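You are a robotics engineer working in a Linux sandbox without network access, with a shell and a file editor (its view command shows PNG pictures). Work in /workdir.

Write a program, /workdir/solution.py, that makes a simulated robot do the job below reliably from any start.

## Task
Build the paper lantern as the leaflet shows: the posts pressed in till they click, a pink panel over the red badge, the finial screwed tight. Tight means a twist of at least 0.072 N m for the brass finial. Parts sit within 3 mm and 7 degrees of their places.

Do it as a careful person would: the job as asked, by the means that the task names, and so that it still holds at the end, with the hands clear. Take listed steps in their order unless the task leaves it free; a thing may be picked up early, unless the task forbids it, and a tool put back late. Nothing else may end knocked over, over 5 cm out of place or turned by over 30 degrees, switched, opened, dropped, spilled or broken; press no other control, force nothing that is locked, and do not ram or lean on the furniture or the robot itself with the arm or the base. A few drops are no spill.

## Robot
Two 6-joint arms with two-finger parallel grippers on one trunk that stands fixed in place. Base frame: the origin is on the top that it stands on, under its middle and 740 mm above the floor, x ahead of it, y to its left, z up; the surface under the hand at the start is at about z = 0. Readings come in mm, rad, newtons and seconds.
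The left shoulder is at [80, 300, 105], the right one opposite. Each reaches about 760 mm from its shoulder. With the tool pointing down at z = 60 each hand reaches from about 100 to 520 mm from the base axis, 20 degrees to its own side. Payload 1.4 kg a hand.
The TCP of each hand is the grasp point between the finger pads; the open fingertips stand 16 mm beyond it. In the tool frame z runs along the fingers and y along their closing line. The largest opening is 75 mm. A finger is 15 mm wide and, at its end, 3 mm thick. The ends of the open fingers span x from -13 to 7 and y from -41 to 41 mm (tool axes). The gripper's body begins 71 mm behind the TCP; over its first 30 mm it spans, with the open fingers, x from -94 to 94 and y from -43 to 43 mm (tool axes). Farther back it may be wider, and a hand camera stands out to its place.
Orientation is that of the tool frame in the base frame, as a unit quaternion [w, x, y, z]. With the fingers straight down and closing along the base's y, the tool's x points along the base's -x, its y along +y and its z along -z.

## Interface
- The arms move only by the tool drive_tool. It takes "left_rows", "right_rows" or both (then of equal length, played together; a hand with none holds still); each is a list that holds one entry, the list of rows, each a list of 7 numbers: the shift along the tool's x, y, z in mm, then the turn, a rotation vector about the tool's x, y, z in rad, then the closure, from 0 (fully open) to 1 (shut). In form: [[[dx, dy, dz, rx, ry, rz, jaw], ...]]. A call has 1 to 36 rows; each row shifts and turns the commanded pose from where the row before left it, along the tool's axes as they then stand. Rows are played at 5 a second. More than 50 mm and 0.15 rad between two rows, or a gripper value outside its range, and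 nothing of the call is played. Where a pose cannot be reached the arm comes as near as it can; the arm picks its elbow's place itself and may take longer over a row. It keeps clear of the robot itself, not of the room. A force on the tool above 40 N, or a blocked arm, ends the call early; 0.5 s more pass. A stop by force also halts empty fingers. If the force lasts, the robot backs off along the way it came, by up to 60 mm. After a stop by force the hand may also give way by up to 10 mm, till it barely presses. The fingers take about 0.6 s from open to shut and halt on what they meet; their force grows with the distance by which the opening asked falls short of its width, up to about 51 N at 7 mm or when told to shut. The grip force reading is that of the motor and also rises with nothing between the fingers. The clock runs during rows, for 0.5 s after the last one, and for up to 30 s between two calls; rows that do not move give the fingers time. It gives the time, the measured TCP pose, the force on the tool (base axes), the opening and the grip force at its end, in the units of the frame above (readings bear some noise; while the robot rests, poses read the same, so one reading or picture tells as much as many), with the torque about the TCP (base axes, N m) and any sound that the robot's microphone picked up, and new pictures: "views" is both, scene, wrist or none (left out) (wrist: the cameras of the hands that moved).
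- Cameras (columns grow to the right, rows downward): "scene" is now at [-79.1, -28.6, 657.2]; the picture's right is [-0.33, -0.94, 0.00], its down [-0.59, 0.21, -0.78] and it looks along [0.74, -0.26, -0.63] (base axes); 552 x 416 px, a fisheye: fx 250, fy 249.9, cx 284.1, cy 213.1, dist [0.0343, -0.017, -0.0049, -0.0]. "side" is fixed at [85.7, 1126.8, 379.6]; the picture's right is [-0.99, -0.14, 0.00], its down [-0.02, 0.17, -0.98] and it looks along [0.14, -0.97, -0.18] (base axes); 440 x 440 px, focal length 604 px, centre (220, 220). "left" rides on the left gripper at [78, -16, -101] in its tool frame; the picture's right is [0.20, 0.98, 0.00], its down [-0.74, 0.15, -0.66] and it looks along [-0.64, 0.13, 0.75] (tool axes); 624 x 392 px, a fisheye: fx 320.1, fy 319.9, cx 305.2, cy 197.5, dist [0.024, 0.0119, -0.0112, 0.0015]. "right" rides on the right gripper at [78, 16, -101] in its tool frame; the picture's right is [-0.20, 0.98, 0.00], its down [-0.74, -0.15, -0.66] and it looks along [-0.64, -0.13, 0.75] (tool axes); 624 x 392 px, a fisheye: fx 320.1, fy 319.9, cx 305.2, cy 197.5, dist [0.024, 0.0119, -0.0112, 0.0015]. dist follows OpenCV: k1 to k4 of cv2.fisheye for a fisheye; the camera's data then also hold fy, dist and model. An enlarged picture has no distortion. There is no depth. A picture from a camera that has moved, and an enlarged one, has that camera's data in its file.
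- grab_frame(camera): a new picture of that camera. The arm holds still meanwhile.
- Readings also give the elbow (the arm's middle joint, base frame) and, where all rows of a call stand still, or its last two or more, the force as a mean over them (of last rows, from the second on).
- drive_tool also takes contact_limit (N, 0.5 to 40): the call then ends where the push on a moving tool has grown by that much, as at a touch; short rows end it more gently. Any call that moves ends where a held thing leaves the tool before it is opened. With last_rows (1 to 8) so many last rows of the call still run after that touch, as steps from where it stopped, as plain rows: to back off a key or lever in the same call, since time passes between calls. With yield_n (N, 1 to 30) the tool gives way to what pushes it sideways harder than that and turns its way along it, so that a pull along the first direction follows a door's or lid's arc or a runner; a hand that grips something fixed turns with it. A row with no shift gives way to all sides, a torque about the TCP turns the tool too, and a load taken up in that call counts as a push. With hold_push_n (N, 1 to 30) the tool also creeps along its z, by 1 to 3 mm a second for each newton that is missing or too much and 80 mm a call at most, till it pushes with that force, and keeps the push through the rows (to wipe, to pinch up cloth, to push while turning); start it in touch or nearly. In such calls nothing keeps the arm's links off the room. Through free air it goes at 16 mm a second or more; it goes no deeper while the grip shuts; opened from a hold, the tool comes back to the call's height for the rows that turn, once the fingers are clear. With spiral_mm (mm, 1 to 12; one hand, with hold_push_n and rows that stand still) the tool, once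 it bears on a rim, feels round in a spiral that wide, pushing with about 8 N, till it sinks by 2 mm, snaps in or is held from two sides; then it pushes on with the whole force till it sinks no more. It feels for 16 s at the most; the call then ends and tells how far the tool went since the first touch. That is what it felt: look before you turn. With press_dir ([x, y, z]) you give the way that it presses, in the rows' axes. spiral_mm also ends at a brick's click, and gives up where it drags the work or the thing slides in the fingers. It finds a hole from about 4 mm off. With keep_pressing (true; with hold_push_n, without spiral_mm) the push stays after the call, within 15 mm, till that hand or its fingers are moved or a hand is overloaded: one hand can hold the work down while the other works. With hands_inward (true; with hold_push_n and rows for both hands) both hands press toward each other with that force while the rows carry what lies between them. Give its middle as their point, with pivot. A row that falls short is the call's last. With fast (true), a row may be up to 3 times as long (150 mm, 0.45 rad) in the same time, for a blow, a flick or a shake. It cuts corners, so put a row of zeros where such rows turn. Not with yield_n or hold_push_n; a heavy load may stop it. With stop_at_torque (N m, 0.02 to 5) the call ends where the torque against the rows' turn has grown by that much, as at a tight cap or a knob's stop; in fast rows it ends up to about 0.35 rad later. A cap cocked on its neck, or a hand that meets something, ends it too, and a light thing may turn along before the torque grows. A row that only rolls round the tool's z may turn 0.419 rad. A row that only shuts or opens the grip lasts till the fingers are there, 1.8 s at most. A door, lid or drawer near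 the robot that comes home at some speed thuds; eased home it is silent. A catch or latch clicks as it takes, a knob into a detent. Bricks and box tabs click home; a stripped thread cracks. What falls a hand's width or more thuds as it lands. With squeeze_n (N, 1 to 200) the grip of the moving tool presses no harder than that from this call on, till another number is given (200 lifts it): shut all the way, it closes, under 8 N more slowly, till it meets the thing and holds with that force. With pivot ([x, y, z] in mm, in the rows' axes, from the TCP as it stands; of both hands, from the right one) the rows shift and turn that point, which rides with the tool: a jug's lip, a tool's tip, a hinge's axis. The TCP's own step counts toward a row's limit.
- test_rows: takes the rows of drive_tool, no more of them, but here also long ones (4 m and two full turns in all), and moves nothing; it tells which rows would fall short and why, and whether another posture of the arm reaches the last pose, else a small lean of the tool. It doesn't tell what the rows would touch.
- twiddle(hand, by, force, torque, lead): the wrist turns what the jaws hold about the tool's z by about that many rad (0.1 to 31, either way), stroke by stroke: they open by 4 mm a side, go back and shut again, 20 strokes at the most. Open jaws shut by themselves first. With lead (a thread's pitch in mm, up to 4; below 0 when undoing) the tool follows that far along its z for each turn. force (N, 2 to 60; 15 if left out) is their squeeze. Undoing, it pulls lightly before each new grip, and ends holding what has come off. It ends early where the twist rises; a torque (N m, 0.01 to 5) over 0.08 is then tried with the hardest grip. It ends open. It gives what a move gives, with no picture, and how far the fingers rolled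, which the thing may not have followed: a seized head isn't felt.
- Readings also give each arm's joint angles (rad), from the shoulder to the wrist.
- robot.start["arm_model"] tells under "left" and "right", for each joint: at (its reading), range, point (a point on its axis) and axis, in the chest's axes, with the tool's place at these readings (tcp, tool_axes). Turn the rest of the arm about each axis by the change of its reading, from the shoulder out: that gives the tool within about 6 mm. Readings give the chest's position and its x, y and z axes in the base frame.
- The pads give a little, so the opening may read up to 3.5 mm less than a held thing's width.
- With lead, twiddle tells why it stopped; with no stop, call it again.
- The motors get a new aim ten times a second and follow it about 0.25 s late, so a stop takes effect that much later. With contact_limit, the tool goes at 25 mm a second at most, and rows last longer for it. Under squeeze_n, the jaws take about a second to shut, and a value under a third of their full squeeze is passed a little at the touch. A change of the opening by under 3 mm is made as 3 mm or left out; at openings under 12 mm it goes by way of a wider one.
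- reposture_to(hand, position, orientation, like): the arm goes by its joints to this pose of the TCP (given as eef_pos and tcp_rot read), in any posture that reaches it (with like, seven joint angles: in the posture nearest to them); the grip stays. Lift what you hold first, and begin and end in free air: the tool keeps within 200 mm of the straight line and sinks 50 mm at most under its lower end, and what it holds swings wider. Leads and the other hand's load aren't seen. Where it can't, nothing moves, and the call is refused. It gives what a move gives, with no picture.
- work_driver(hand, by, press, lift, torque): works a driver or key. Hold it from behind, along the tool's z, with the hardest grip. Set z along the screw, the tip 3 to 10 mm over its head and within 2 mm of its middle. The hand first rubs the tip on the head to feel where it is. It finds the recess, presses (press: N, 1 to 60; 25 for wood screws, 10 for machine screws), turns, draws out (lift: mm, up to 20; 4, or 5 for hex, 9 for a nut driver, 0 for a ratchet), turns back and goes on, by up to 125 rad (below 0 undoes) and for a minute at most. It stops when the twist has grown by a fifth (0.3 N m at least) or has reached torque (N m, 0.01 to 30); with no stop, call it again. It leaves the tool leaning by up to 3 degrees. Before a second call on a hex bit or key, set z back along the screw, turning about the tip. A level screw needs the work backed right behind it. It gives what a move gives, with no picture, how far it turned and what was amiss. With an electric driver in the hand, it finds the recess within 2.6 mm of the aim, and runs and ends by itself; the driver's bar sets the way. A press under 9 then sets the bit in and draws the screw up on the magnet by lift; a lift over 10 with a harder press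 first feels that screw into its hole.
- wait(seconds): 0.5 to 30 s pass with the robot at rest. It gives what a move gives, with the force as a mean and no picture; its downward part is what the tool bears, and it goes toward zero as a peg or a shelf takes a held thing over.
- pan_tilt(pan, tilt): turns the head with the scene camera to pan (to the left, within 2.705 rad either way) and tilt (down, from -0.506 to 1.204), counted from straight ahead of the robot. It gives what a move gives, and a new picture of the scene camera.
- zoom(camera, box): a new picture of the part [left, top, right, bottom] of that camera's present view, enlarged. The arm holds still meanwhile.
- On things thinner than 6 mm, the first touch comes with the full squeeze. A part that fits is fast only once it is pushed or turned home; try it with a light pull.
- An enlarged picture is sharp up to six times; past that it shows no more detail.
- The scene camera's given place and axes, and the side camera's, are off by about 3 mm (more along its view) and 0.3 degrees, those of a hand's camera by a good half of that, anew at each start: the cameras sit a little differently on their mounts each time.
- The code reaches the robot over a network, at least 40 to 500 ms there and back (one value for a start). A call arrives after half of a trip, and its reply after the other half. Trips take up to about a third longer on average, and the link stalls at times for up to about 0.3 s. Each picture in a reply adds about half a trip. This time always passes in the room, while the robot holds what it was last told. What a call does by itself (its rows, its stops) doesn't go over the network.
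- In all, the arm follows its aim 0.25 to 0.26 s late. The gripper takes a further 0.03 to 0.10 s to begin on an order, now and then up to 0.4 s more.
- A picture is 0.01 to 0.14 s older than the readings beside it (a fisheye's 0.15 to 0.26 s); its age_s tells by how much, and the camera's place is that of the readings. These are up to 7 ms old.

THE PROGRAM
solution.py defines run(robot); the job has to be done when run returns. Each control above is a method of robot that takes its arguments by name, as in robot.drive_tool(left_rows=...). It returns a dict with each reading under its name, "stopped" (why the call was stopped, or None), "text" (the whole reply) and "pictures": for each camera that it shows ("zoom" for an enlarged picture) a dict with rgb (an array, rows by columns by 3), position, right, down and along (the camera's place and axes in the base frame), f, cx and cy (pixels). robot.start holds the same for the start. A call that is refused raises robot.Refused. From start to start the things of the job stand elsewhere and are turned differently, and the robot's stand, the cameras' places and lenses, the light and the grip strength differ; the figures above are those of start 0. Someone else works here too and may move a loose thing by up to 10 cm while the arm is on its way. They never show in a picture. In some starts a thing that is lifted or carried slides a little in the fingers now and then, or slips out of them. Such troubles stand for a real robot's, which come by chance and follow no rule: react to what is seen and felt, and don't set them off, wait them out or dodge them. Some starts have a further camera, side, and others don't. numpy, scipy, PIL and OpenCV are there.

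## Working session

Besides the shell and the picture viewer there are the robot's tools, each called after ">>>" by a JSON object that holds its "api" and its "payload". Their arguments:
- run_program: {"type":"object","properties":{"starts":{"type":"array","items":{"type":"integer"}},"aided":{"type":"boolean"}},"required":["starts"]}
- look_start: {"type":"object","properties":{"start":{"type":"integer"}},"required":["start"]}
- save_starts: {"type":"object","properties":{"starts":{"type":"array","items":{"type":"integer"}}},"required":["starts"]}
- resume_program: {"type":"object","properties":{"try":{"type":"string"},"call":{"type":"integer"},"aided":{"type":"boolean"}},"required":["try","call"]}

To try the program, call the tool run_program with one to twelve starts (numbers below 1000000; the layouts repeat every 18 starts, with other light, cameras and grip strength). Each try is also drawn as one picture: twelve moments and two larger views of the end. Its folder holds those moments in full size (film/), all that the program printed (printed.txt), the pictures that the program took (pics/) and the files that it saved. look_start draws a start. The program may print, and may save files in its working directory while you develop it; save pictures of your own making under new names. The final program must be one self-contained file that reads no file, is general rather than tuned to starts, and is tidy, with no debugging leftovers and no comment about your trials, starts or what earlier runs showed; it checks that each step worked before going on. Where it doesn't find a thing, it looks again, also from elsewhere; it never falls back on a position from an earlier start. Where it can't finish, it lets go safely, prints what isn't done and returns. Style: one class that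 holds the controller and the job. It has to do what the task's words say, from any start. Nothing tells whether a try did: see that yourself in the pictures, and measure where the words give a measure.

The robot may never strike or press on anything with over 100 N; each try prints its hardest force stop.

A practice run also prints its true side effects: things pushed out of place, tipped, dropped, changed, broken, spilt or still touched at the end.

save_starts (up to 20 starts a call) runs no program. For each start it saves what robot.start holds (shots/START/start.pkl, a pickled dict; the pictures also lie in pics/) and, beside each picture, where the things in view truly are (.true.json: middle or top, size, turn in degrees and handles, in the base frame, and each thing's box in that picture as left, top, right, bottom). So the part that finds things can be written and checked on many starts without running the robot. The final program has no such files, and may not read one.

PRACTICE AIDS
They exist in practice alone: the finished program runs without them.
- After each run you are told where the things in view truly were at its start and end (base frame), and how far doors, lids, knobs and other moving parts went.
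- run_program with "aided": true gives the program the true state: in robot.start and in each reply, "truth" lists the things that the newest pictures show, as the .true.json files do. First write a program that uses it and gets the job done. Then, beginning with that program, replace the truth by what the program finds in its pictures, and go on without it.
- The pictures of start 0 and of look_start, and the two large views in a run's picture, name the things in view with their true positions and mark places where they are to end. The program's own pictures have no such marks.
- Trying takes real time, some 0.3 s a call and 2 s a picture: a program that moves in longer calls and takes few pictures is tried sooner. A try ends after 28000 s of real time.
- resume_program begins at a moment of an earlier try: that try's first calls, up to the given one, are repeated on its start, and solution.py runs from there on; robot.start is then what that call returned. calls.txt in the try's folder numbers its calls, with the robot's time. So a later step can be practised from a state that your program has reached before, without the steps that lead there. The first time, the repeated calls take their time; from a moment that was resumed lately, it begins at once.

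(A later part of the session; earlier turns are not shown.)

```bash
cd /workdir && cat src/a_geometry.py src/b_arm.py src/c_parts.py
```

```text
"""Builds the paper lantern of the leaflet with two soft arms.

Lengths are in mm, angles in rad, poses are 4x4 matrices. The parts are found by
fitting their outlines to the pictures. One Kalman filter holds the parts' poses
together with the errors of the arms and the cameras.
"""
from types import SimpleNamespace as Record

import cv2
import numpy as np
from scipy.sparse.csgraph import dijkstra
from scipy.spatial import ConvexHull
from scipy.spatial.transform import Rotation

DEG = np.pi / 180
UP = np.array([0., 0., 1.])
CORNERS = [(1, 1), (-1, 1), (-1, -1), (1, -1)]


# ---------------------------------------------------------------- poses

def pose(place=(0, 0, 0), turn=(0, 0, 0)):
    """The pose with this place and this rotation vector."""
    T = np.eye(4)
    T[:3, :3] = cv2.Rodrigues(np.array(turn, float))[0]
    T[:3, 3] = place
    return T


def spin(axis, angle):
    """Turns about the x, y or z axis (0, 1, 2), for any array of angles."""
    i, j = (axis + 1) % 3, (axis + 2) % 3
    T = np.zeros(np.shape(angle) + (4, 4))
    T[..., axis, axis] = T[..., 3, 3] = 1
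    T[..., i, i] = T[..., j, j] = np.cos(angle)
    T[..., j, i] = np.sin(angle)
    T[..., i, j] = -np.sin(angle)
    return T


def turns(count):
    """So many equal turns about z."""
    return spin(2, np.arange(count) * 2 * np.pi / count)


def raised(height):
    return pose((0, 0, height))


def inv(T):
    return np.linalg.inv(T)


def apply(T, points):
    return np.asarray(points, float) @ np.swapaxes(T[..., :3, :3], -1, -2) + (
        T[..., None, :3, 3] if T.ndim > 2 else T[:3, 3])


def nudge(x):
    return pose(x[:3], x[3:])


def gap(A, B):
    """The shift and rotation vector that lead from A to B, in A's axes."""
    D = inv(A) @ B
    return np.r_[D[:3, 3], Rotation.from_matrix(D[:3, :3]).as_rotvec()]


def adjoint(T):
    """Takes a small nudge in T's axes to a twist about the origin of T's parent."""
    R = T[:3, :3]
    return np.block([[R, np.cross(T[:3, 3], R.T).T], [np.zeros((3, 3)), R]])


def between(A, B, share):
    return A @ nudge(gap(A, B) * share)


def length(v):
    return np.linalg.norm(v, axis=-1)


def unit(v):
    return v / np.maximum(length(v), 1e-9)[..., None]


def heading(T):
    return np.arctan2(T[1, 0], T[0, 0])


def lean(T):
    return np.arccos(np.clip(T[2, 2], -1, 1))


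def wrap(angle, period=2 * np.pi):
    return (angle + period / 2) % period - period / 2


def tool_turn(azimuth, tilt):
    """Fingers closing level, pointing down and tilted toward the azimuth."""
    return spin(2, azimuth) @ spin(1, np.pi - tilt)


# ---------------------------------------------------------------- the arms

ARM_FOOT = {'left': pose((60, 300, 0)), 'right': pose((60, -300, 0))}
CHAIN = [(2, raised(0)), (1, pose((20, 0, 105))), (1, raised(264)),
         (1, pose((-60, 0, 245))), (0, raised(74)), (2, raised(0))]
FLANGE_TO_TCP = pose((44, 0, 166.25))
JOINT_LOW = np.array([-2.3, -1.5, 0.4, -1.53, -1.45, -2.05])
JOINT_HIGH = np.array([2.3, 2.0, 3.0, 1.53, 1.45, 2.05])
LINK_WEIGHTS = [(1, 1.47, (0, 0, 132)), (2, .98, (-54, 0, 121)), (3, .47, (-54, 0, 58)),
                (4, .4, (0, 0, 3)), (5, .75, (0, 0, 70))]
JOINT_PLAY = np.array([2.8, 0, 0, 0, 1.5, .7]) * 1e-3
JOINT_SAG = np.array([0, .55, 1.8, 4.5, 18, 0]) * 1e-3      # rad per N m
JOINT_LAG = np.array([4, 8, 8.5, 8, 8, 6]) * 1e-3           # what friction takes of a command
SLACK = np.array([1.6, .7, .7, .9, 1., .8]) * 1e-3          # what stays unknown after a move
JOINT_STIFFNESS = np.array([60, 60, 60, 10, 10, 10])        # N m per rad
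LENS = {'left': np.array([78., -16, -101]), 'right': np.array([78., 16, -101])}


def links(foot, q):
    """The frames of the six links and of the tool, for any array of postures."""
    T, frames = foot, []
    for k, (axis, offset) in enumerate(CHAIN):
        T = T @ offset @ spin(axis, q[..., k])
        frames.append(T)
    return frames + [T @ FLANGE_TO_TCP]


def tool_at(foot, q):
    return links(foot, q)[-1]


def joints_for(foot, T):
    """The posture for each tool pose, NaN where it is out of reach."""
    T = inv(foot) @ T
    wrist = (T @ inv(FLANGE_TO_TCP))[..., :3, 3]
    swing = np.arctan2(wrist[..., 1], wrist[..., 0])
    R = spin(2, -swing) @ T
    across = -np.arcsin(np.clip(R[..., 1, 2], -1, 1))
    pitch = wrap(np.arctan2(R[..., 0, 2], R[..., 2, 2]) - 2) + 2
    R = spin(0, -across) @ spin(1, -pitch) @ R
    out = length(wrist[..., :2]) - 20 - 74 * np.sin(pitch)
    high = wrist[..., 2] - 105 - 74 * np.cos(pitch)
    upper, lower = 264, np.hypot(245, 60)
    cosine = (out ** 2 + high ** 2 - upper ** 2 - lower ** 2) / (2 * upper * lower)
    bend = np.arccos(np.where(abs(cosine) < 1, cosine, np.nan))
    shoulder = np.arctan2(out, high) - np.arctan2(
        lower * np.sin(bend), upper + lower * np.cos(bend))
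    elbow = bend + np.arctan2(60, 245)
    return np.stack([swing, shoulder, elbow, pitch - shoulder - elbow, across,
                     np.arctan2(R[..., 1, 0], R[..., 0, 0])], -1)


def joint_room(q):
    """How far each posture is from the nearest joint limit."""
    return np.nan_to_num(np.minimum(q - JOINT_LOW, JOINT_HIGH - q).min(-1), nan=-1)


def joint_twists(foot, q):
    """For each joint, the twist (as in adjoint) that its turn gives the tool."""
    return np.array([adjoint(T)[:, 3 + axis] for T, (axis, _) in zip(links(foot, q), CHAIN)]).T


def weight_torques(q):
    """The torque in N m that the arm's own weight puts on each joint."""
    frames = links(np.eye(4), q)
    torques, mass, moment = np.zeros(np.shape(q)), 0, 0
    for k, kilos, middle in LINK_WEIGHTS[::-1]:
        T = frames[k]
        mass += kilos
        moment = moment + kilos * (T[..., :3, :3] @ middle + T[..., :3, 3])
        torque = np.cross(moment - mass * T[..., :3, 3], -9.81e-3 * UP)
        torques[..., k] = (torque * T[..., :3, CHAIN[k][0]]).sum(-1)
    return torques


LINK_BALLS = [
    np.array([(0, 0, 45, 55), (20, 0, 105, 58)]),
    np.linspace((0, 0, 50, 40), (0, 0, 264, 46), 6),
    np.r_[[(x, y, 0, 42) for x in (0, -45) for y in (-22, 22)],
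          np.linspace((-55, 0, 25, 50), (-60, 0, 200, 36), 6), [(-60, 0, 245, 44)]],
    np.array([(-25, 0, 35, 38), (-62, 0, 74, 36), (-25, 0, 74, 34)]),
    np.linspace((0, 0, 0, 34), (0, 0, 62, 33), 4),
]
HAND_BULK = np.array([(-44, 0, -60, 75), (-10, 0, -15, 50), (30, 0, -115, 25), (85, 0, -110, 38)])


def finger_outline(z):
    """From x, to x and thickness of a finger at this z of the tool."""
    stations = [-58, -45, -25, 0, 16]
    return (np.interp(z, stations, [-90, -68, -42, -15, -4]),
            np.interp(z, stations, [8, 8, 7, 6, 5]),
            np.interp(z, stations, [26, 21, 12, 6, 3]))


def hand_balls(side, opening):
    """Balls (x, y, z, radius) in the tool frame that cover the gripper."""
    balls = [(x, y, -75, 12) for x in np.linspace(-84, 0, 6) for y in np.linspace(-34, 34, 5)]
    balls += [(*(LENS[side] + (10, 0, -10)), 19)]
    balls += list(np.linspace((-5, 0, -120, 8), (65, LENS[side][1], -112, 8), 5))
    for z in (14.5, 11, 7, 2, -4, -11, -19, -28, -38, -50):
        back, front, thick = finger_outline(z)
        r = thick / 2
        for x in np.linspace(back + r, front - r, 3 + int((front - back) / 25)):
            balls += [(x, sign * (opening / 2 + r), z, r) for sign in (-1, 1)]
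    return np.array(balls)


def body_balls(foot, q, hand):
    """Middles (postures, balls, 3) and radii of the balls that cover an arm."""
    frames = links(foot, np.atleast_2d(q))
    groups = list(zip(frames, LINK_BALLS)) + [(frames[-1], hand)]
    return (np.concatenate([apply(T, balls[:, :3]) for T, balls in groups], 1),
            np.concatenate([balls[:, 3] for _, balls in groups]))


def distance_to_block(points, T, half):
    excess = abs(apply(inv(T), points)) - half
    return length(np.maximum(excess, 0)) + np.minimum(excess.max(-1), 0)




# ---------------------------------------------------------------- the parts' shapes

def box(x0, x1, y0, y1, z0, z1):
    return [(x, y, z) for x in (x0, x1) for y in (y0, y1) for z in (z0, z1)]


def ring(radius, z, x=0, y=0, sides=24):
    return [(x + radius * np.cos(a), y + radius * np.sin(a), z)
            for a in np.arange(sides) * 2 * np.pi / sides]


def square(half, z, x=0, y=0):
    return [(x + half * a, y + half * b, z) for a, b in CORNERS]


def lathe(*profile, sides=24):
    return [p for radius, z in profile for p in ring(radius, z, sides=sides)]


def fourfold(points):
    return [apply(spin(2, k * np.pi / 2), points) for k in range(4)]


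def make_shape(solids, marks=(), step=1.5):
    """A union of convex solids, with points along its edges and its flat marks."""
    planes, edges = [], []
    for k, corners in enumerate(solids):
        hull = ConvexHull(np.array(corners, float))
        planes.append(np.unique(hull.equations.round(5), axis=0))
        for i, triangle in enumerate(hull.simplices):
            for c, j in enumerate(hull.neighbors[i]):
                n1, n2 = hull.equations[i, :3], hull.equations[j, :3]
                if j > i and n1 @ n2 < 0.9999:
                    edges.append((*hull.points[np.delete(triangle, c)], n1, n2, k))
    for corners, normal in marks:
        corners = np.array(corners, float)
        edges += [(a, b, normal, normal, -1) for a, b in zip(corners, np.roll(corners, -1, 0))]
    rows = []
    for a, b, n1, n2, k in edges:
        n = max(1, round(length(b - a) / step))
        rows += [np.r_[a + (b - a) * (i + .5) / n, unit(b - a), n1, n2, k, length(b - a) / n]
                 for i in range(n)]
    rows = np.array(rows)
    for k, faces in enumerate(planes):
        buried = (rows[:, :3] @ faces[:, :3].T + faces[:, 3]).max(1) < 0.03
        rows = rows[~(buried & (rows[:, 12] != k) & (rows[:, 12] >= 0))]
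    corners = np.concatenate(solids)
    low, high = corners.min(0), corners.max(0)
    return Record(points=rows[:, :3], tangent=rows[:, 3:6], n1=rows[:, 6:9], n2=rows[:, 9:12],
                  mark=rows[:, 12] < 0, step=rows[:, 13], planes=planes, solids=solids,
                  middle=(low + high) / 2, half=(high - low) / 2)


def joined(pieces):
    """One shape from several, each with its pose."""
    def turned(field):
        return np.concatenate([getattr(shape, field) @ T[:3, :3].T for shape, T in pieces])

    points = np.concatenate([apply(T, shape.points) for shape, T in pieces])
    low, high = points.min(0), points.max(0)
    return Record(points=points, tangent=turned('tangent'), n1=turned('n1'), n2=turned('n2'),
                  mark=np.concatenate([shape.mark for shape, _ in pieces]),
                  step=np.concatenate([shape.step for shape, _ in pieces]),
                  planes=[faces @ inv(T) for shape, T in pieces for faces in shape.planes],
                  middle=(low + high) / 2, half=(high - low) / 2)


def block(x, y, z0, z1, at=(0, 0)):
    """A box for keeping clear of: its pose and its half sizes."""
    return pose((*at, (z0 + z1) / 2)), np.array([x, y, (z1 - z0) / 2])


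def ground(point):
    """What a part rests on at this point, as a box."""
    return block(250, 250, -20, point[2], point[:2])


def fill_with_balls(blocks):
    balls = []
    for T, half in blocks:
        pitch = np.clip(half.min(), 7, 12)
        spans = [np.linspace(-1, 1, int(np.ceil(h / pitch))) * max(h - pitch * .7, 0) for h in half]
        middles = apply(T, np.stack(np.meshgrid(*spans), -1).reshape(-1, 3))
        balls.append(np.c_[middles, np.full(len(middles), min(pitch, half.min() + 2))])
    return np.concatenate(balls)


RACK_PLACES = (-105, -35, 35, 105)


def make_kinds():
    """Each kind of part: its shape with z up from its foot, its bulk and its symmetry."""
    def kind(shape, blocks, ways, faint=0., plain=None):
        return Record(shape=shape, plain=plain or shape, blocks=blocks,
                      balls=fill_with_balls(blocks), ways=ways, faint=faint)

    column = [(x, y, z) for z, inner in ((10, 1.8), (117, 1.8), (122, 4.2))
              for x in (inner, 9) for y in (inner, 9)]
    tenon = square(4, 0) + square(5, 1) + square(5, 10)
    pin = lathe((4, 122), (4, 126.5), (2.6, 129), sides=12)
    frame_side = [(x * a, a, z) for a in (34, 54) for x in (-1, 1) for z in (0, 8)]
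    arch = [(25.7 * np.cos(a), 78 + 23.4 * np.sin(a)) for a in np.linspace(0, np.pi, 13)]
    leaf = np.array([(19.2, 34.1), (7.3, 31), (1.1, 20.8), (13.5, 23.7)])
    prints = [arch + [(-25.7, 10.6), (25.7, 10.6)]]
    prints += [leaf * [way, 1] + [0, z] for way in (-1, 1) for z in (0, 17.7)]
    kit = [box(-150, 150, -48, 192, 0, 8)]
    for x in RACK_PLACES:
        kit += [box(x - 9, x + 9, -9, 9, 22, 134), box(x + 1, x + 3, 74.5, 149.5, 26, 118)]
    eaves = fourfold([(58.5, -58.5, 4.9), (58.5, 58.5, 4.9)])
    return {
        'kit': kind(make_shape(kit, step=3), [block(150, 120, 0, 141, (0, 72))], 1),
        'base': kind(make_shape(
            [box(-56, 56, -56, 56, 0, 26)],
            [(square(5.36, 26, 43 * a, 43 * b), UP) for a, b in CORNERS] + [(ring(20.15, 26), UP)]),
            [block(56, 56, 0, 26)], 1),
        'light': kind(make_shape(
            [lathe((18, 0), (19, 1), (19, 26), (18.6, 26.8), (17.8, 27.2), sides=32),
             lathe((2.7, 27.2), (5.1, 35.3), (.6, 47), sides=12)], step=1),
            [block(18, 18, 0, 27), block(5, 5, 27, 47)], 24),
        'post': kind(make_shape(
            fourfold(column) + [box(-4, 4, -4, 4, 10, 122), tenon, pin], step=1),
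            [block(9, 9, 0, 122), block(4, 4, 122, 129)], 4,
            plain=make_shape([box(-9, 9, -9, 9, 10, 122), tenon, pin], step=2)),
        'panel': kind(make_shape(
            [box(-37.5, 37.5, -1, 1, 0, 110)],
            [([(x, y, z) for x, z in mark], (0, y, 0)) for y in (-1, 1) for mark in prints], step=2),
            [block(37.5, 1, 0, 110)], 2),
        'frame': kind(make_shape(
            fourfold(frame_side) + [box(-34, 34, -8, 8, 0, 19.4),
                                    lathe((3, 19.4), (3, 60), (1.8, 62), sides=12)],
            [(ring(4.9, 8, 43 * a, 43 * b, 16), UP) for a, b in CORNERS]),
            [block(54, 10, 0, 8, (0, y)) for y in (-44, 44)]
            + [block(10, 34, 0, 8, (x, 0)) for x in (-44, 44)]
            + [block(34, 8, 0, 19.4), block(3, 3, 19.4, 62)], 2),
        'roof': kind(make_shape(
            [square(58.5, 0) + square(58.5, 7.6) + square(14, 41), square(13.8, 40) + square(13.8, 51)],
            [(ring(4, 51, sides=16), UP)] + [(e, unit(e.mean(0) * [1, 1, 0])) for e in eaves]),
            [block(58.5, 58.5, 0, 11), block(45, 45, 11, 21), block(30, 30, 21, 32),
             block(13.8, 13.8, 32, 51)], 4),
        'finial': kind(make_shape(
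            [lathe((12, 0), (12, 12), (5.1, 15)),
             lathe((5.1, 15), (6.7, 18.5), (7.5, 20.5), (6.7, 24), (2, 30))],
            [(ring(3.2, 0, sides=16), -UP)], step=.8),
            [block(11, 11, 0, 13), block(7, 7, 13, 30)], 24, faint=.14),
    }


def looks(tints, radius, spot, stances, high, lean):
    """How a loose part is found.

    tints: the low and high ends of its colours; radius: how far these spread round a spot of
    its frame; stances: the height of that spot, a lean and headings in degrees; high and
    lean: how far it may be off these.
    """
    poses = [raised(z) @ spin(2, angle * DEG) @ spin(1, tip * DEG) @ pose(-np.array(spot))
             for z, tip, angles in stances for angle in angles]
    return Record(tints=tints, radius=radius, height=stances[0][0], stances=np.array(poses),
                  doubt=np.array([5, 5, high, lean, lean, .08]))


GREY = [(-.3, .12, .15), (1.3, .36, .42)]
PINK = [(-1, -.6, .14), (.5, -.1, .6)]
GREEN = [(-1, .27, -.12), (.5, .58, .17)]
RED = [(-1.6, -1.4, -.2), (.6, -.2, .7)]
BROWN = [(-1.8, -.2, .1), (-.15, .16, .34)]
TEAL = [(-1.2, .58, .15), (.7, 1.2, .55)]
BRASS = [(-2.2, -.4, -1.8), (1, .3, -.24)]
LOOKS = {
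    'base': looks([GREY], 50, (0, 0, 24), [(24, 0, range(-42, 46, 6))], .3, .003),
    'kit': looks([PINK, GREEN], 110, (0, 112, 80), [(80, 0, range(0, 360, 4))], .3, .003),
    'frame': looks([BROWN], 50, (0, 0, 8), [(13, 0, range(0, 180, 6))], 4, .04),
    'roof': looks([TEAL], 50, (0, 0, 20), [(25, 0, range(0, 90, 6))], 4, .03),
    'light': looks([GREY], 17, (0, 0, 20), [(24, 0, [0]), (25, 17, range(0, 360, 45))], 4, .1),
    'finial': looks([BRASS], 12, (0, 0, 11),
                    [(16, 90, range(0, 360, 15)), (15, 114, range(0, 360, 15)), (15, 0, [0])], 4, .08),
}


def holding(spots, sides, tilts, opening, width, squeeze, lift, entry, within, press=0,
            leeway=((0, 0),), back=50, free=2):
    """How a kind of part is handled.

    spots: ways to grip it, best first: a height on its axis, the x and z in the tool frame
    where that point then lies, and how far over its seat it is let go; sides: from how many
    sides; tilts: the best, least and most tilt of the tool in degrees; opening: of the jaws
    round it; width: what they then read; squeeze: in N; lift: what frees it from where it
    stands; entry: how far over its seat it first meets the lantern; within: how well it is
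    aimed; press: with how many N it is set down; leeway: heights over its seat and the
    degrees it may lean there; back: how far the hand stands back before and after; free: the
    least room round the fingers.
    """
    return Record(**locals())


HOLDS = {
    'light': holding([(20, 0, 9, 1.5)], 24, (8, -8, 44), 58, 37, 20, 30, 12, 1.2, free=0),
    'post': holding([(z, 0, 0, 0) for z in (88, 98, 108)], 4, (8, -8, 56), 40, 17, 200, 28, 10, .9),
    'panel': holding([(110, -9, -12, 3), (110, -16, -25, 5), (110, -22, -37, 10), (110, -28, -48, 19)],
                     2, (20, -4, 64), 24, 2, 35, 32, 112, 1.3,
                     leeway=((20, 0), (60, 1.5), (80, 3), (97, 6), (118, 13))),
    'frame': holding([(38, 0, 3, 0)], 24, (12, -8, 48), 30, 5, 200, 25, 7, 1.2, press=3),
    'roof': holding([(46, 0, 11, 0)], 4, (16, 0, 56), 48, 27, 200, 25, 60, 1.2, press=3,
                    leeway=((14, 0), (66, 8)), back=35),
    'finial': holding([(10.5, -2, 10, 0)], 24, (16, 16, 48), 36, 23, 25, 25, 8, .8, back=40, free=-1),
}
HOVER = 6
SEATED = [.6, .6, .8, .008, .008, .015]     # the play of a part on its seat
CANT = 9 * DEG
FEELING = [(0, 0), (0, 0), (1, 0), (-1, 0), (0, 1), (0, -1), (1.5, 1), (-1.5, -1), (1.5, -1), (-1.5, 1)]

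BOARD = 8           # the top of the board that the roof lies on
ROD_TOP = 8         # over the roof
PITCH = 1           # of the rod's thread
TIGHT = .072        # N m
STEPS = [
    ('light', [raised(14)]),
    ('post', [pose((43 * a, 43 * b, 16)) for a, b in CORNERS]),
    ('pink panel', [turn @ pose((0, -43, 26)) for turn in turns(4)[::2]]),
    ('green panel', [turn @ pose((0, -43, 26)) for turn in turns(4)[1::2]]),
    ('frame', [raised(138)]),
    ('roof', [raised(141)]),
]
```

```bash
cd /workdir && cat src/d_vision.py src/e_core.py src/f_see.py
```

```text
# ---------------------------------------------------------------- outlines in pictures

FINEST = np.array([.08, .08, .08, .0012, .0012, .0012])     # no fit is trusted beyond this


def camera_pose(picture):
    axes = np.array([picture['right'], picture['down'], picture['along']]).T
    return pose(picture['position'], Rotation.from_matrix(axes).as_rotvec())


def project(picture, points):
    """The pixels of points given in the camera's frame."""
    if 'dist' in picture:
        radius = np.maximum(length(points[..., :2]), 1e-9)
        angle = np.arctan2(radius, points[..., 2])
        scale = angle * np.polyval([*picture['dist'][::-1], 1], np.minimum(angle ** 2, 2)) / radius
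    else:
        scale = 1 / np.maximum(points[..., 2], 1e-3)
    focal = [picture['f'], picture.get('fy', picture['f'])]
    return points[..., :2] * scale[..., None] * focal + [picture['cx'] - .5, picture['cy'] - .5]


def in_picture(picture, pixels, border=3):
    size = np.array(picture['rgb'].shape[1::-1])
    return ((pixels > border) & (pixels < size - 1 - border)).all(-1)


def behind_shape(points, shape, T, margin):
    """Which points of the camera's frame the shape at pose T hides."""
    eye = inv(T)[:3, 3]
    rays = apply(inv(T), points) - eye
    hidden = np.zeros(len(points), bool)
    for faces in shape.planes:
        slope = rays @ faces[:, :3].T
        slope = np.where(abs(slope) < 1e-9, 1e-9, slope)
        cross = -(faces[:, :3] @ eye + faces[:, 3] - margin) / slope
        enter = np.where(slope < 0, cross, 0).max(1, initial=0)
        hidden |= enter < np.where(slope > 0, cross, 1).min(1, initial=1)
    return hidden


def behind_balls(points, middles, radii):
    """Which points of the camera's frame the balls hide."""
    along = unit(points) @ middles.T
    aside = (middles ** 2).sum(1) - along ** 2
    return ((aside < radii ** 2) & (along > 0) & (along < length(points)[:, None] + radii / 2)).any(1)


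def outline(picture, shape, T, hides, most=400):
    """The points of the shape's outline and creases that the picture should show."""
    sight = unit(inv(T)[:3, 3] - shape.points)
    a, b = (sight * shape.n1).sum(1), (sight * shape.n2).sum(1)
    rim = a * b < 0
    crease = np.minimum(a, b) > np.where(shape.mark, .2, .12)
    crease &= ((shape.n1 * shape.n2).sum(1) < 0.8) | shape.mark
    index = np.flatnonzero(rim | crease)
    index = index[in_picture(picture, project(picture, apply(T, shape.points[index])))]
    stride = max(1, len(index) // most)
    index = index[::stride]
    points = apply(T, shape.points[index])
    free = ~behind_shape(points, shape, T, -0.15) & ~hides(points)
    index, points = index[free], points[free]
    pixels = project(picture, points)

    def in_pixels(direction):
        return (project(picture, points + 0.1 * direction[index] @ T[:3, :3].T) - pixels) * 10

    along = in_pixels(shape.tangent)
    normal = unit(along[:, ::-1] * [1, -1])
    normal[(normal * in_pixels(shape.n1 + shape.n2)).sum(1) < 0] *= -1
    return Record(points=shape.points[index], pixels=pixels, normal=normal, rim=rim[index],
                  firm=rim[index] | shape.mark[index],
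                  size=length(along) * shape.step[index] * stride)


def smoothed(picture):
    if 'smooth' not in picture:
        picture['smooth'] = cv2.GaussianBlur(
            np.sqrt(picture['rgb'].astype(np.float32) + 4) * 16, (0, 0), 0.8)
    return picture['smooth']


def edge_offsets(picture, line, reach):
    """For each outline point, how far off the likeliest edge lies, and its strength."""
    steps = np.arange(-reach - 2, reach + 2.25, 0.5)
    tangent = line.normal[:, ::-1] * [-1, 1]
    profile = 0
    for aside in (-1.5, 0, 1.5):
        at = ((line.pixels + aside * tangent)[:, None]
              + steps[:, None] * line.normal[:, None]).astype(np.float32)
        profile += cv2.remap(smoothed(picture), at[..., 0], at[..., 1], cv2.INTER_LINEAR,
                             borderMode=cv2.BORDER_REPLICATE) / 3
    slope = length(profile[:, 4:] - profile[:, :-4]) / 2
    before, here, after, steps = slope[:, :-2], slope[:, 1:-1], slope[:, 2:], steps[3:-3]
    merit = ((here >= before) & (here > after)) * here / (here + 6) * np.exp(-(steps / reach) ** 2)
    best = np.arange(len(merit)), merit.argmax(1)
    bend = np.minimum(before[best] - 2 * here[best] + after[best], -1e-6)
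    offset = steps[best[1]] + 0.25 * np.clip((before[best] - after[best]) / bend, -2, 2)
    return offset, here[best] * (merit[best] > 0)


def pixel_slopes(picture, T, points):
    """How the points' pixels move with a nudge of the pose: (points, 2, 6)."""
    pixels = project(picture, apply(T, points))
    return np.stack([(project(picture, apply(T @ nudge(x), points)) - pixels) / x.sum()
                     for x in np.diag([.02] * 3 + [2e-4] * 3)], -1)


def best_shift(picture, line, reach):
    """The shift in pixels that lays the outline on the most edges, and how well it then lies."""
    coarse = max(1, int(reach / 25))
    slopes = picture.setdefault('slopes', {})
    if coarse not in slopes:
        image = cv2.resize(cv2.GaussianBlur(smoothed(picture), (0, 0), .6 * coarse + .4), None,
                           fx=1 / coarse, fy=1 / coarse, interpolation=cv2.INTER_AREA)
        slopes[coarse] = [
            np.pad(cv2.Sobel(image, cv2.CV_32F, *way) / 8, ((54, 54), (54, 54), (0, 0)))
            for way in ((1, 0), (0, 1))]
    dx, dy = slopes[coarse]
    r, merit, total = int(reach / coarse) + 1, 0, 0
    for i in np.linspace(0, len(line.pixels) - 1, min(150, len(line.pixels))).astype(int):
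        x, y = np.round((line.pixels[i] + .5) / coarse - .5).astype(int) + 54
        window = np.s_[y - r:y + r + 1, x - r:x + r + 1]
        slope = length(dx[window] * line.normal[i, 0] + dy[window] * line.normal[i, 1])
        merit += slope / (slope + 6) * line.size[i]
        total += line.size[i]
    shift = np.array(np.unravel_index(merit.argmax(), merit.shape))[::-1] - r
    return shift * coarse, merit.max() / total


def slide_onto_edges(picture, shape, T, spread, hides, reach):
    """Moves a pose within its spread so that its outline shifts onto the most edges."""
    line = outline(picture, shape, T, hides)
    if len(line.size) < 12:
        return T, 0
    slope = pixel_slopes(picture, T, line.points).mean(0)
    shift, merit = best_shift(picture, line, min(reach, 200))
    return T @ nudge(spread @ slope.T @ np.linalg.solve(slope @ spread @ slope.T, shift)), merit


def fit_from(picture, shape, T, expected, spread, hides, reaches):
    """Pulls the outline at pose T onto the edges. Returns None if too little of it shows."""
    prior = np.zeros((7, 7))
    prior[:6, :6] = inv(spread)
    prior[6, 6] = 1 / (0.2 + 0.08 * picture['f'] / length(T[:3, 3])) ** 2
    for reach in reaches:
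        line = outline(picture, shape, T, hides)
        if len(line.size) < 12:
            return None
        offset, strength = edge_offsets(picture, line, reach)
        J = np.c_[np.einsum('ni,nik->nk', line.normal, pixel_slopes(picture, T, line.points)),
                  line.rim]
        trust = np.minimum(line.size, 12) / 6 * (strength / (strength + 4)) ** 2 * (strength > 1)
        x, away = np.zeros(7), np.r_[gap(expected, T), 0]
        for k in range(6):
            weight = trust / (1 + ((offset - J @ x) / max(.5, reach / (2 + k))) ** 2) ** 2
            H = J.T @ (J * weight[:, None])
            x = np.linalg.solve(H + prior, J.T @ (weight * offset) - prior @ away)
        T = T @ nudge(x[:6])
    miss = offset - J @ x
    pull = J.T @ (weight * miss) - prior[6] * x[6]
    H[6, 6] += prior[6, 6]
    swell = H[:6, 6] / H[6, 6]
    counted = line.size * np.where(line.firm, 1, .3)
    matched = np.exp(-miss ** 2) * np.clip(strength / 2 - .4, 0, 1)
    return Record(T=T, information=H[:6, :6] - np.outer(swell, H[6, :6]),
                  pull=pull[:6] - swell * pull[6], score=counted @ matched / counted.sum(),
                  shown=counted.sum(), line=line, miss=miss)


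def fit_outline(picture, shape, expected, spread, hides, tries=6):
    """The best fit of the shape near its expected pose in the camera's frame."""
    line = outline(picture, shape, expected, hides)
    if len(line.size) < 12:
        return None
    slopes = pixel_slopes(picture, expected, line.points)
    doubt = np.sqrt(np.einsum('nik,kl,nil->n', slopes, spread, slopes).mean())
    reaches = [r for r in (14, 9, 6) if r < 3 * doubt + 3] + [4, 2.5, 2]
    draws = np.random.default_rng(0).multivariate_normal(np.zeros(6), spread, tries)
    draws[0] = 0
    best = None
    for k, draw in enumerate(draws):
        T = expected @ nudge(draw)
        if doubt > 5 or k:
            T = slide_onto_edges(picture, shape, T, spread, hides, 2.5 * doubt + 3)[0]
        fit = fit_from(picture, shape, T, expected, spread, hides, reaches)
        if fit:
            away = gap(expected, fit.T)
            fit.surprise = away @ np.linalg.solve(spread, away)
            fit.merit = fit.score - 0.004 * fit.surprise
            if not best or fit.merit > best.merit:
                best = fit
        if best and best.merit > 0.88 - 0.02 * k:
            break
    return best




def tints_of(picture):
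    """The log of brightness, green over red and blue over green, less those of the table's wood."""
    if 'tints' not in picture:
        logs = np.log(cv2.GaussianBlur(picture['rgb'].astype(np.float32), (0, 0), 1) + 4)
        image = logs @ np.array([[1 / 3, -1, 0], [1 / 3, 1, -1], [1 / 3, 0, 1]])
        samples, wood = image[::4, ::4].reshape(-1, 3), np.array([4.7, -.28, -.35])
        for _ in range(3):
            near = samples[(abs(samples - wood) < [1, .16, .16]).all(1)]
            wood = np.median(near, 0) if len(near) > 200 else wood
        picture['tints'] = (image - wood).astype(np.float32)
    return picture['tints']


def tinted(picture, pixels, tints):
    """Which of the pixels lie between the low and the high end of one of the tints."""
    shown = in_picture(picture, pixels)
    x, y = np.moveaxis(np.round(pixels * shown[..., None]).astype(int), -1, 0)
    tint = tints_of(picture)[y, x]
    return shown & np.any([((tint > low) & (tint < high)).all(-1) for low, high in tints], 0)


def suited(picture, kind):
    """The picture in which to fit a part: brass shows by its colour, not its gleam and shadow."""
    if kind != 'finial':
        return picture
    if 'brass' not in picture:
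        image = np.dstack([np.clip(tints_of(picture)[..., 2], -.5, .1) * 100,
                           np.minimum(smoothed(picture)[..., 2], 170) * .2, 0 * smoothed(picture)[..., 0]])
        picture['brass'] = {**picture, 'smooth': image, 'slopes': {}}
    return picture['brass']
# ---------------------------------------------------------------- the controller and the job

class Setback(Exception):
    """A step did not go as planned. The weight tells how much patience that takes."""

    def __init__(self, text, weight=1):
        super().__init__(text)
        self.weight = weight


class LanternBuilder:

    def __init__(self, robot):
        self.robot = robot
        self.random = np.random.default_rng(1)
        self.kinds = make_kinds()
        self.covariance = np.zeros((0, 0))
        self.nodes, self.parts, self.lost, self.hints, self.arms = {}, {}, {}, {}, {}
        self.racks, self.spare, self.strokes = [], None, None
        self.badge_seen, self.tight, self.heard = False, False, ''
        start = robot.start
        self.right_bound, self.left_bound = start['right_eef_pos'][1] - 135, None
        self.wide_view = start['pictures']['scene']
        self.head = camera_pose(self.wide_view)
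        self.add_node('scene', 'head', np.eye(4), [3, 3, 4, .006, .006, .006])
        self.add_node('close-up', None, np.eye(4), np.zeros(6))
        for side in ARM_FOOT:
            self.add_arm(side, start)

    # ------------------------------------------------------------ what is where

    def add_states(self, deviations):
        n = len(self.covariance)
        self.covariance = np.pad(self.covariance, (0, len(deviations)))
        self.covariance[n:, n:] = np.diag(np.square(deviations))
        return slice(n, n + len(deviations))

    def add_node(self, name, parent, local, deviations):
        self.nodes[name] = Record(name=name, parent=parent, local=local,
                                  states=self.add_states(deviations))
        return self.nodes[name]

    def add_arm(self, side, start):
        """An arm truly stands off its readings by its foot, joint offsets, sag and slack."""
        read = self.read_pose(start, side)
        mount = inv(read) @ camera_pose(start['pictures'][side])
        arm = self.arms[side] = Record(
            side=side, aim=read, q=joints_for(ARM_FOOT[side], read), mount=mount,
            width=start[side + '_width'], jaw=1 - min(start[side + '_width'] / 75, 1),
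            force=np.zeros(3), load=None, way=np.zeros(6), trim=np.zeros(6), missed=np.zeros(6),
            calibrated=False, aside=np.zeros(2), hold=None,
            offset=np.zeros(6), sag=JOINT_SAG.copy(), slack=np.zeros(6),
            foot=self.add_node(side + ' foot', None, ARM_FOOT[side], [10, 10, 10, .01, .025, .005]),
            offset_states=self.add_states([.03, .025, .025, .05, .035, .045]),
            sag_states=self.add_states(JOINT_SAG * .4 + 2e-4),
            slack_states=self.add_states(SLACK))
        self.add_node(side + ' camera', side, mount, [1.5, 1.5, 2, .004, .004, .004])
        read_q = arm.q
        for swing in (-.8, 0, .8):
            for rest in ((0, 1.8, 1.3), (.7, 1.1, 1.1)):
                arm.q = np.array([swing, *rest, 0, 0])
                T, twists = self.frame(side)
                error = gap(T, tool_at(ARM_FOOT[side], arm.q))
                trust = np.diag([1 / 12 ** 2] * 3 + [0] * 3)
                self.correct(adjoint(inv(T)) @ twists, trust, trust @ error)
        arm.q = read_q

    @staticmethod
    def read_pose(reply, side):
        w, x, y, z = reply[side + '_tcp_rot']
        return pose(reply[side + '_eef_pos'], Rotation.from_quat([x, y, z, w]).as_rotvec())

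    @staticmethod
    def misreading(arm, q):
        return arm.offset + arm.sag * weight_torques(q)

    def posture(self, arm):
        return arm.q + self.misreading(arm, arm.q) + arm.slack

    def where(self, name):
        if name is None:
            return np.eye(4)
        if name == 'head':
            return self.head
        if name in self.arms:
            return tool_at(self.arms[name].foot.local, self.posture(self.arms[name]))
        return self.where(self.nodes[name].parent) @ self.nodes[name].local

    def frame(self, name):
        """The pose of a hand, camera or part, and its twist for each state's error."""
        T = self.where(name)
        if name in (None, 'head'):
            return T, np.zeros((6, len(self.covariance)))
        if name in self.arms:
            arm = self.arms[name]
            twists = self.frame(arm.foot.name)[1]
            joints = joint_twists(arm.foot.local, self.posture(arm))
            twists[:, arm.offset_states] = twists[:, arm.slack_states] = joints
            twists[:, arm.sag_states] = joints * weight_torques(arm.q)
        else:
            twists = self.frame(self.nodes[name].parent)[1]
            twists[:, self.nodes[name].states] = adjoint(T)
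        return T, twists

    def relation(self, seer, name):
        """The pose of one thing in another's frame, and its nudge for each state's error."""
        (A, seer_twists), (B, twists) = self.frame(seer), self.frame(name)
        return inv(A) @ B, adjoint(inv(B)) @ (twists - seer_twists)

    def correct(self, slopes, information, pull):
        """The Kalman step for a measurement in information form."""
        cross = self.covariance @ slopes.T
        gain = cross @ inv(np.eye(len(pull)) + information @ slopes @ cross)
        self.covariance -= gain @ information @ cross.T
        self.covariance = (self.covariance + self.covariance.T) / 2
        step = gain @ pull
        for node in self.nodes.values():
            node.local = node.local @ nudge(step[node.states])
        for arm in self.arms.values():
            arm.offset = arm.offset + step[arm.offset_states]
            arm.sag = arm.sag + step[arm.sag_states]
            arm.slack = arm.slack + step[arm.slack_states]

    def rests_on(self, name, height, support=None, level=.003):
        """Takes it as known that a part stands upright at this height of a part or the table."""
        T, slopes = self.relation(support, name)
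        error = gap(T, pose((*T[:2, 3], height), (0, 0, heading(T))))
        trust = np.diag([0, 0, 1 / .15 ** 2, 1 / level ** 2, 1 / level ** 2, 0])
        self.correct(slopes, trust, trust @ error)

    def doubt(self, node, deviations, axes=np.eye(4)):
        """Adds doubt to a node's pose; the deviations are in the given frame of its parent."""
        A = adjoint(inv(node.local) @ axes)
        self.covariance[node.states, node.states] += A @ np.diag(np.square(deviations)) @ A.T

    def attach(self, node, parent, local, deviations, axes=None):
        """Starts a node's pose afresh. Its doubt is in the parent's axes unless given."""
        node.parent, node.local = parent, local
        self.covariance[node.states] = self.covariance[:, node.states] = 0
        self.doubt(node, deviations, pose(local[:3, 3]) if axes is None else axes)

    def add_part(self, name, kind, local, deviations, parent=None):
        part = self.nodes.get(name) or self.add_node(name, parent, local, np.zeros(6))
        part.kind, part.sort, part.buried, part.seat = kind, kind, -20, None
        self.parts[name] = part
        self.attach(part, parent, local, deviations)
        return part

    def lose(self, part):
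        """Takes a part out of the estimate and notes where it was last."""
        self.lost[part.name] = self.middle(part.name)
        self.attach(part, None, self.where(part.name), np.zeros(6))
        del self.parts[part.name]
        for arm in self.arms.values():
            if arm.load is part:
                arm.load = None

    def take_posture(self, arm, read):
        """Takes a new reading. The joints' play takes up the first of any move."""
        q = joints_for(ARM_FOOT[arm.side], read)
        moved, arm.q = q - arm.q, q
        keep = np.exp(-max(abs(moved).max() - .0015, 0) / np.where(JOINT_PLAY > 0, .012, .4))
        arm.slack = np.where(JOINT_PLAY > 0, np.clip(arm.slack - moved, -JOINT_PLAY - 1e-3 * keep,
                                                     JOINT_PLAY + 1e-3 * keep), arm.slack * keep)
        self.covariance[arm.slack_states] *= keep[:, None]
        self.covariance[:, arm.slack_states] *= keep
        self.covariance[arm.slack_states, arm.slack_states] += np.diag((1 - keep ** 2) * SLACK ** 2)

    def take(self, reply):
        for side, arm in self.arms.items():
            if side + '_eef_pos' in reply:
                self.take_posture(arm, self.read_pose(reply, side))
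                arm.width = reply[side + '_width']
                arm.force = np.array(reply.get(side + '_mean force', reply[side + '_contact_force']))
        self.heard += reply['text']
        return reply

    # ------------------------------------------------------------ looking

    def turn_head(self, point):
        ahead = point - self.head[:3, 3]
        reply = self.robot.pan_tilt(pan=float(np.arctan2(ahead[1], ahead[0])),
                                    tilt=float(min(np.arctan2(-ahead[2], length(ahead[:2])), 1.2)))
        self.wide_view = self.take(reply)['pictures']['scene']

    def enlarge(self, camera, view, point, radius):
        seen = apply(inv(camera_pose(view)), point)
        size = np.array(view['rgb'].shape[1::-1])
        half = np.clip(view['f'] * radius / length(seen), size[0] / 14, size[1] / 2 - 1)
        middle = np.clip(project(view, seen), half, size - half)
        corners = [int(v) for v in (*(middle - half), *(middle + half))]
        return self.robot.zoom(camera=camera, box=corners)['pictures']['zoom']

    def snap(self, camera, point=None, radius=0):
        """A picture from the head or a hand; with a radius it is enlarged round the point."""
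        if camera == 'scene':
            if unit(apply(inv(camera_pose(self.wide_view)), point))[2] < np.cos(.5):
                self.turn_head(point)
            return self.recall({**self.enlarge(camera, self.wide_view, point, radius), 'node': 'scene'})
        arm, node = self.arms[camera], camera + ' camera'
        view = {**self.take(self.robot.grab_frame(camera=camera))['pictures'][camera], 'node': node}
        self.take_posture(arm, camera_pose(view) @ inv(arm.mount))
        if not radius:
            return view
        picture = self.enlarge(camera, view, apply(camera_pose(view) @ inv(self.where(node)), point), radius)
        self.attach(self.nodes['close-up'], node, inv(camera_pose(view)) @ camera_pose(picture), np.zeros(6))
        return {**picture, 'node': 'close-up'}

    def recall(self, picture):
        """Takes the head to be turned as it was for this picture."""
        if picture['node'] == 'scene':
            self.head = camera_pose(picture)
        return picture

    def shape_of(self, name):
        """The shape of a part or a kind of part; the base's includes all that sits on it."""
        shape = self.kinds[self.parts[name].kind if name in self.parts else name].shape
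        seated = [(self.kinds[part.kind].plain, part.local)
                  for part in self.parts.values() if part.parent == name == 'base']
        return joined([(shape, np.eye(4))] + seated) if seated else shape

    def hider(self, camera, name):
        """A test for which points of the camera's frame are hidden by all but the named shape."""
        C = self.where(camera)
        balls = []
        for side, arm in self.arms.items():
            middles, radii = body_balls(arm.foot.local, self.posture(arm), hand_balls(side, arm.width))
            middles = apply(inv(C), middles[0])
            outside = length(middles) > radii + 12
            balls.append((middles[outside], radii[outside] + (2.5 if arm.calibrated else 8)))
        middles, radii = (np.concatenate(v) for v in zip(*balls))
        others = [(self.kinds[part.kind].plain, inv(C) @ self.where(part.name))
                  for part in self.parts.values()
                  if part.name != name and not part.parent == name == 'base']
        buried = self.parts[name].buried if name in self.parts else -20

        def hides(points):
            hidden = behind_balls(points, middles, radii) | (apply(C, points)[:, 2] < buried - 1)
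            for shape, T in others:
                if behind_balls(points, apply(T, [shape.middle]), length(shape.half[None]) * 2).any():
                    hidden |= behind_shape(points, shape, T, 0.6)
            return hidden
        return hides

    def fit_part(self, picture, name, tries):
        """The best fit of a part within the present doubt, or None if too little of it shows."""
        kind = self.parts[name].kind
        expected, slopes = self.relation(picture['node'], name)
        spread = slopes @ self.covariance @ slopes.T + np.diag(2 * FINEST) ** 2
        fit = fit_outline(suited(picture, kind), self.shape_of(name), expected, spread,
                          self.hider(picture['node'], name), tries)
        return fit if fit and fit.shown >= 90 else None

    def measure(self, picture, name, least=0.55, tries=5):
        """Fits a part in the picture and, if it is there, corrects the whole estimate.

        Returns whether it is there, or None if the picture cannot tell.
        """
        kind, fit = self.parts[name].kind, self.fit_part(picture, name, tries)
        if not fit:
            return None
        if fit.score < least - self.kinds[kind].faint or fit.surprise > 60:
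            return False
        expected, slopes = self.relation(picture['node'], name)
        away = gap(expected, fit.T)
        floor = FINEST + .04 * np.repeat(length(away.reshape(2, 3)), 3)
        if kind == 'panel' and abs(unit(inv(fit.T)[:3, 3] - 55 * UP)[1]) < .2:
            floor += [3, 0, 3, 0, .04, 0]
        soften = inv(np.eye(6) + fit.information * floor ** 2)
        self.correct(slopes, soften @ fit.information, soften @ (fit.pull + fit.information @ away))
        return True

    def measure_movable(self, pictures, part, deviations, axes):
        """Measures a part that may have moved by so much, which it has if it then fits better."""
        kept = self.covariance.copy()
        near = [self.fit_part(picture, part.name, 3) for picture in pictures]
        self.doubt(part, deviations, axes)
        far = [fit and fit.score < .88 and self.fit_part(picture, part.name, 8)
               for fit, picture in zip(near, pictures)]
        gains = np.array([b.score - max(a.score, .45) if b else 0 for a, b in zip(near, far)])
        if gains.max() < .06:
            self.covariance, gains = kept, 0 * gains
        return [self.measure(pictures[k], part.name, tries=8) for k in np.argsort(-gains, kind='stable')]

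    def middle(self, name):
        return apply(self.where(name), self.kinds[self.parts[name].kind].shape.middle)
```

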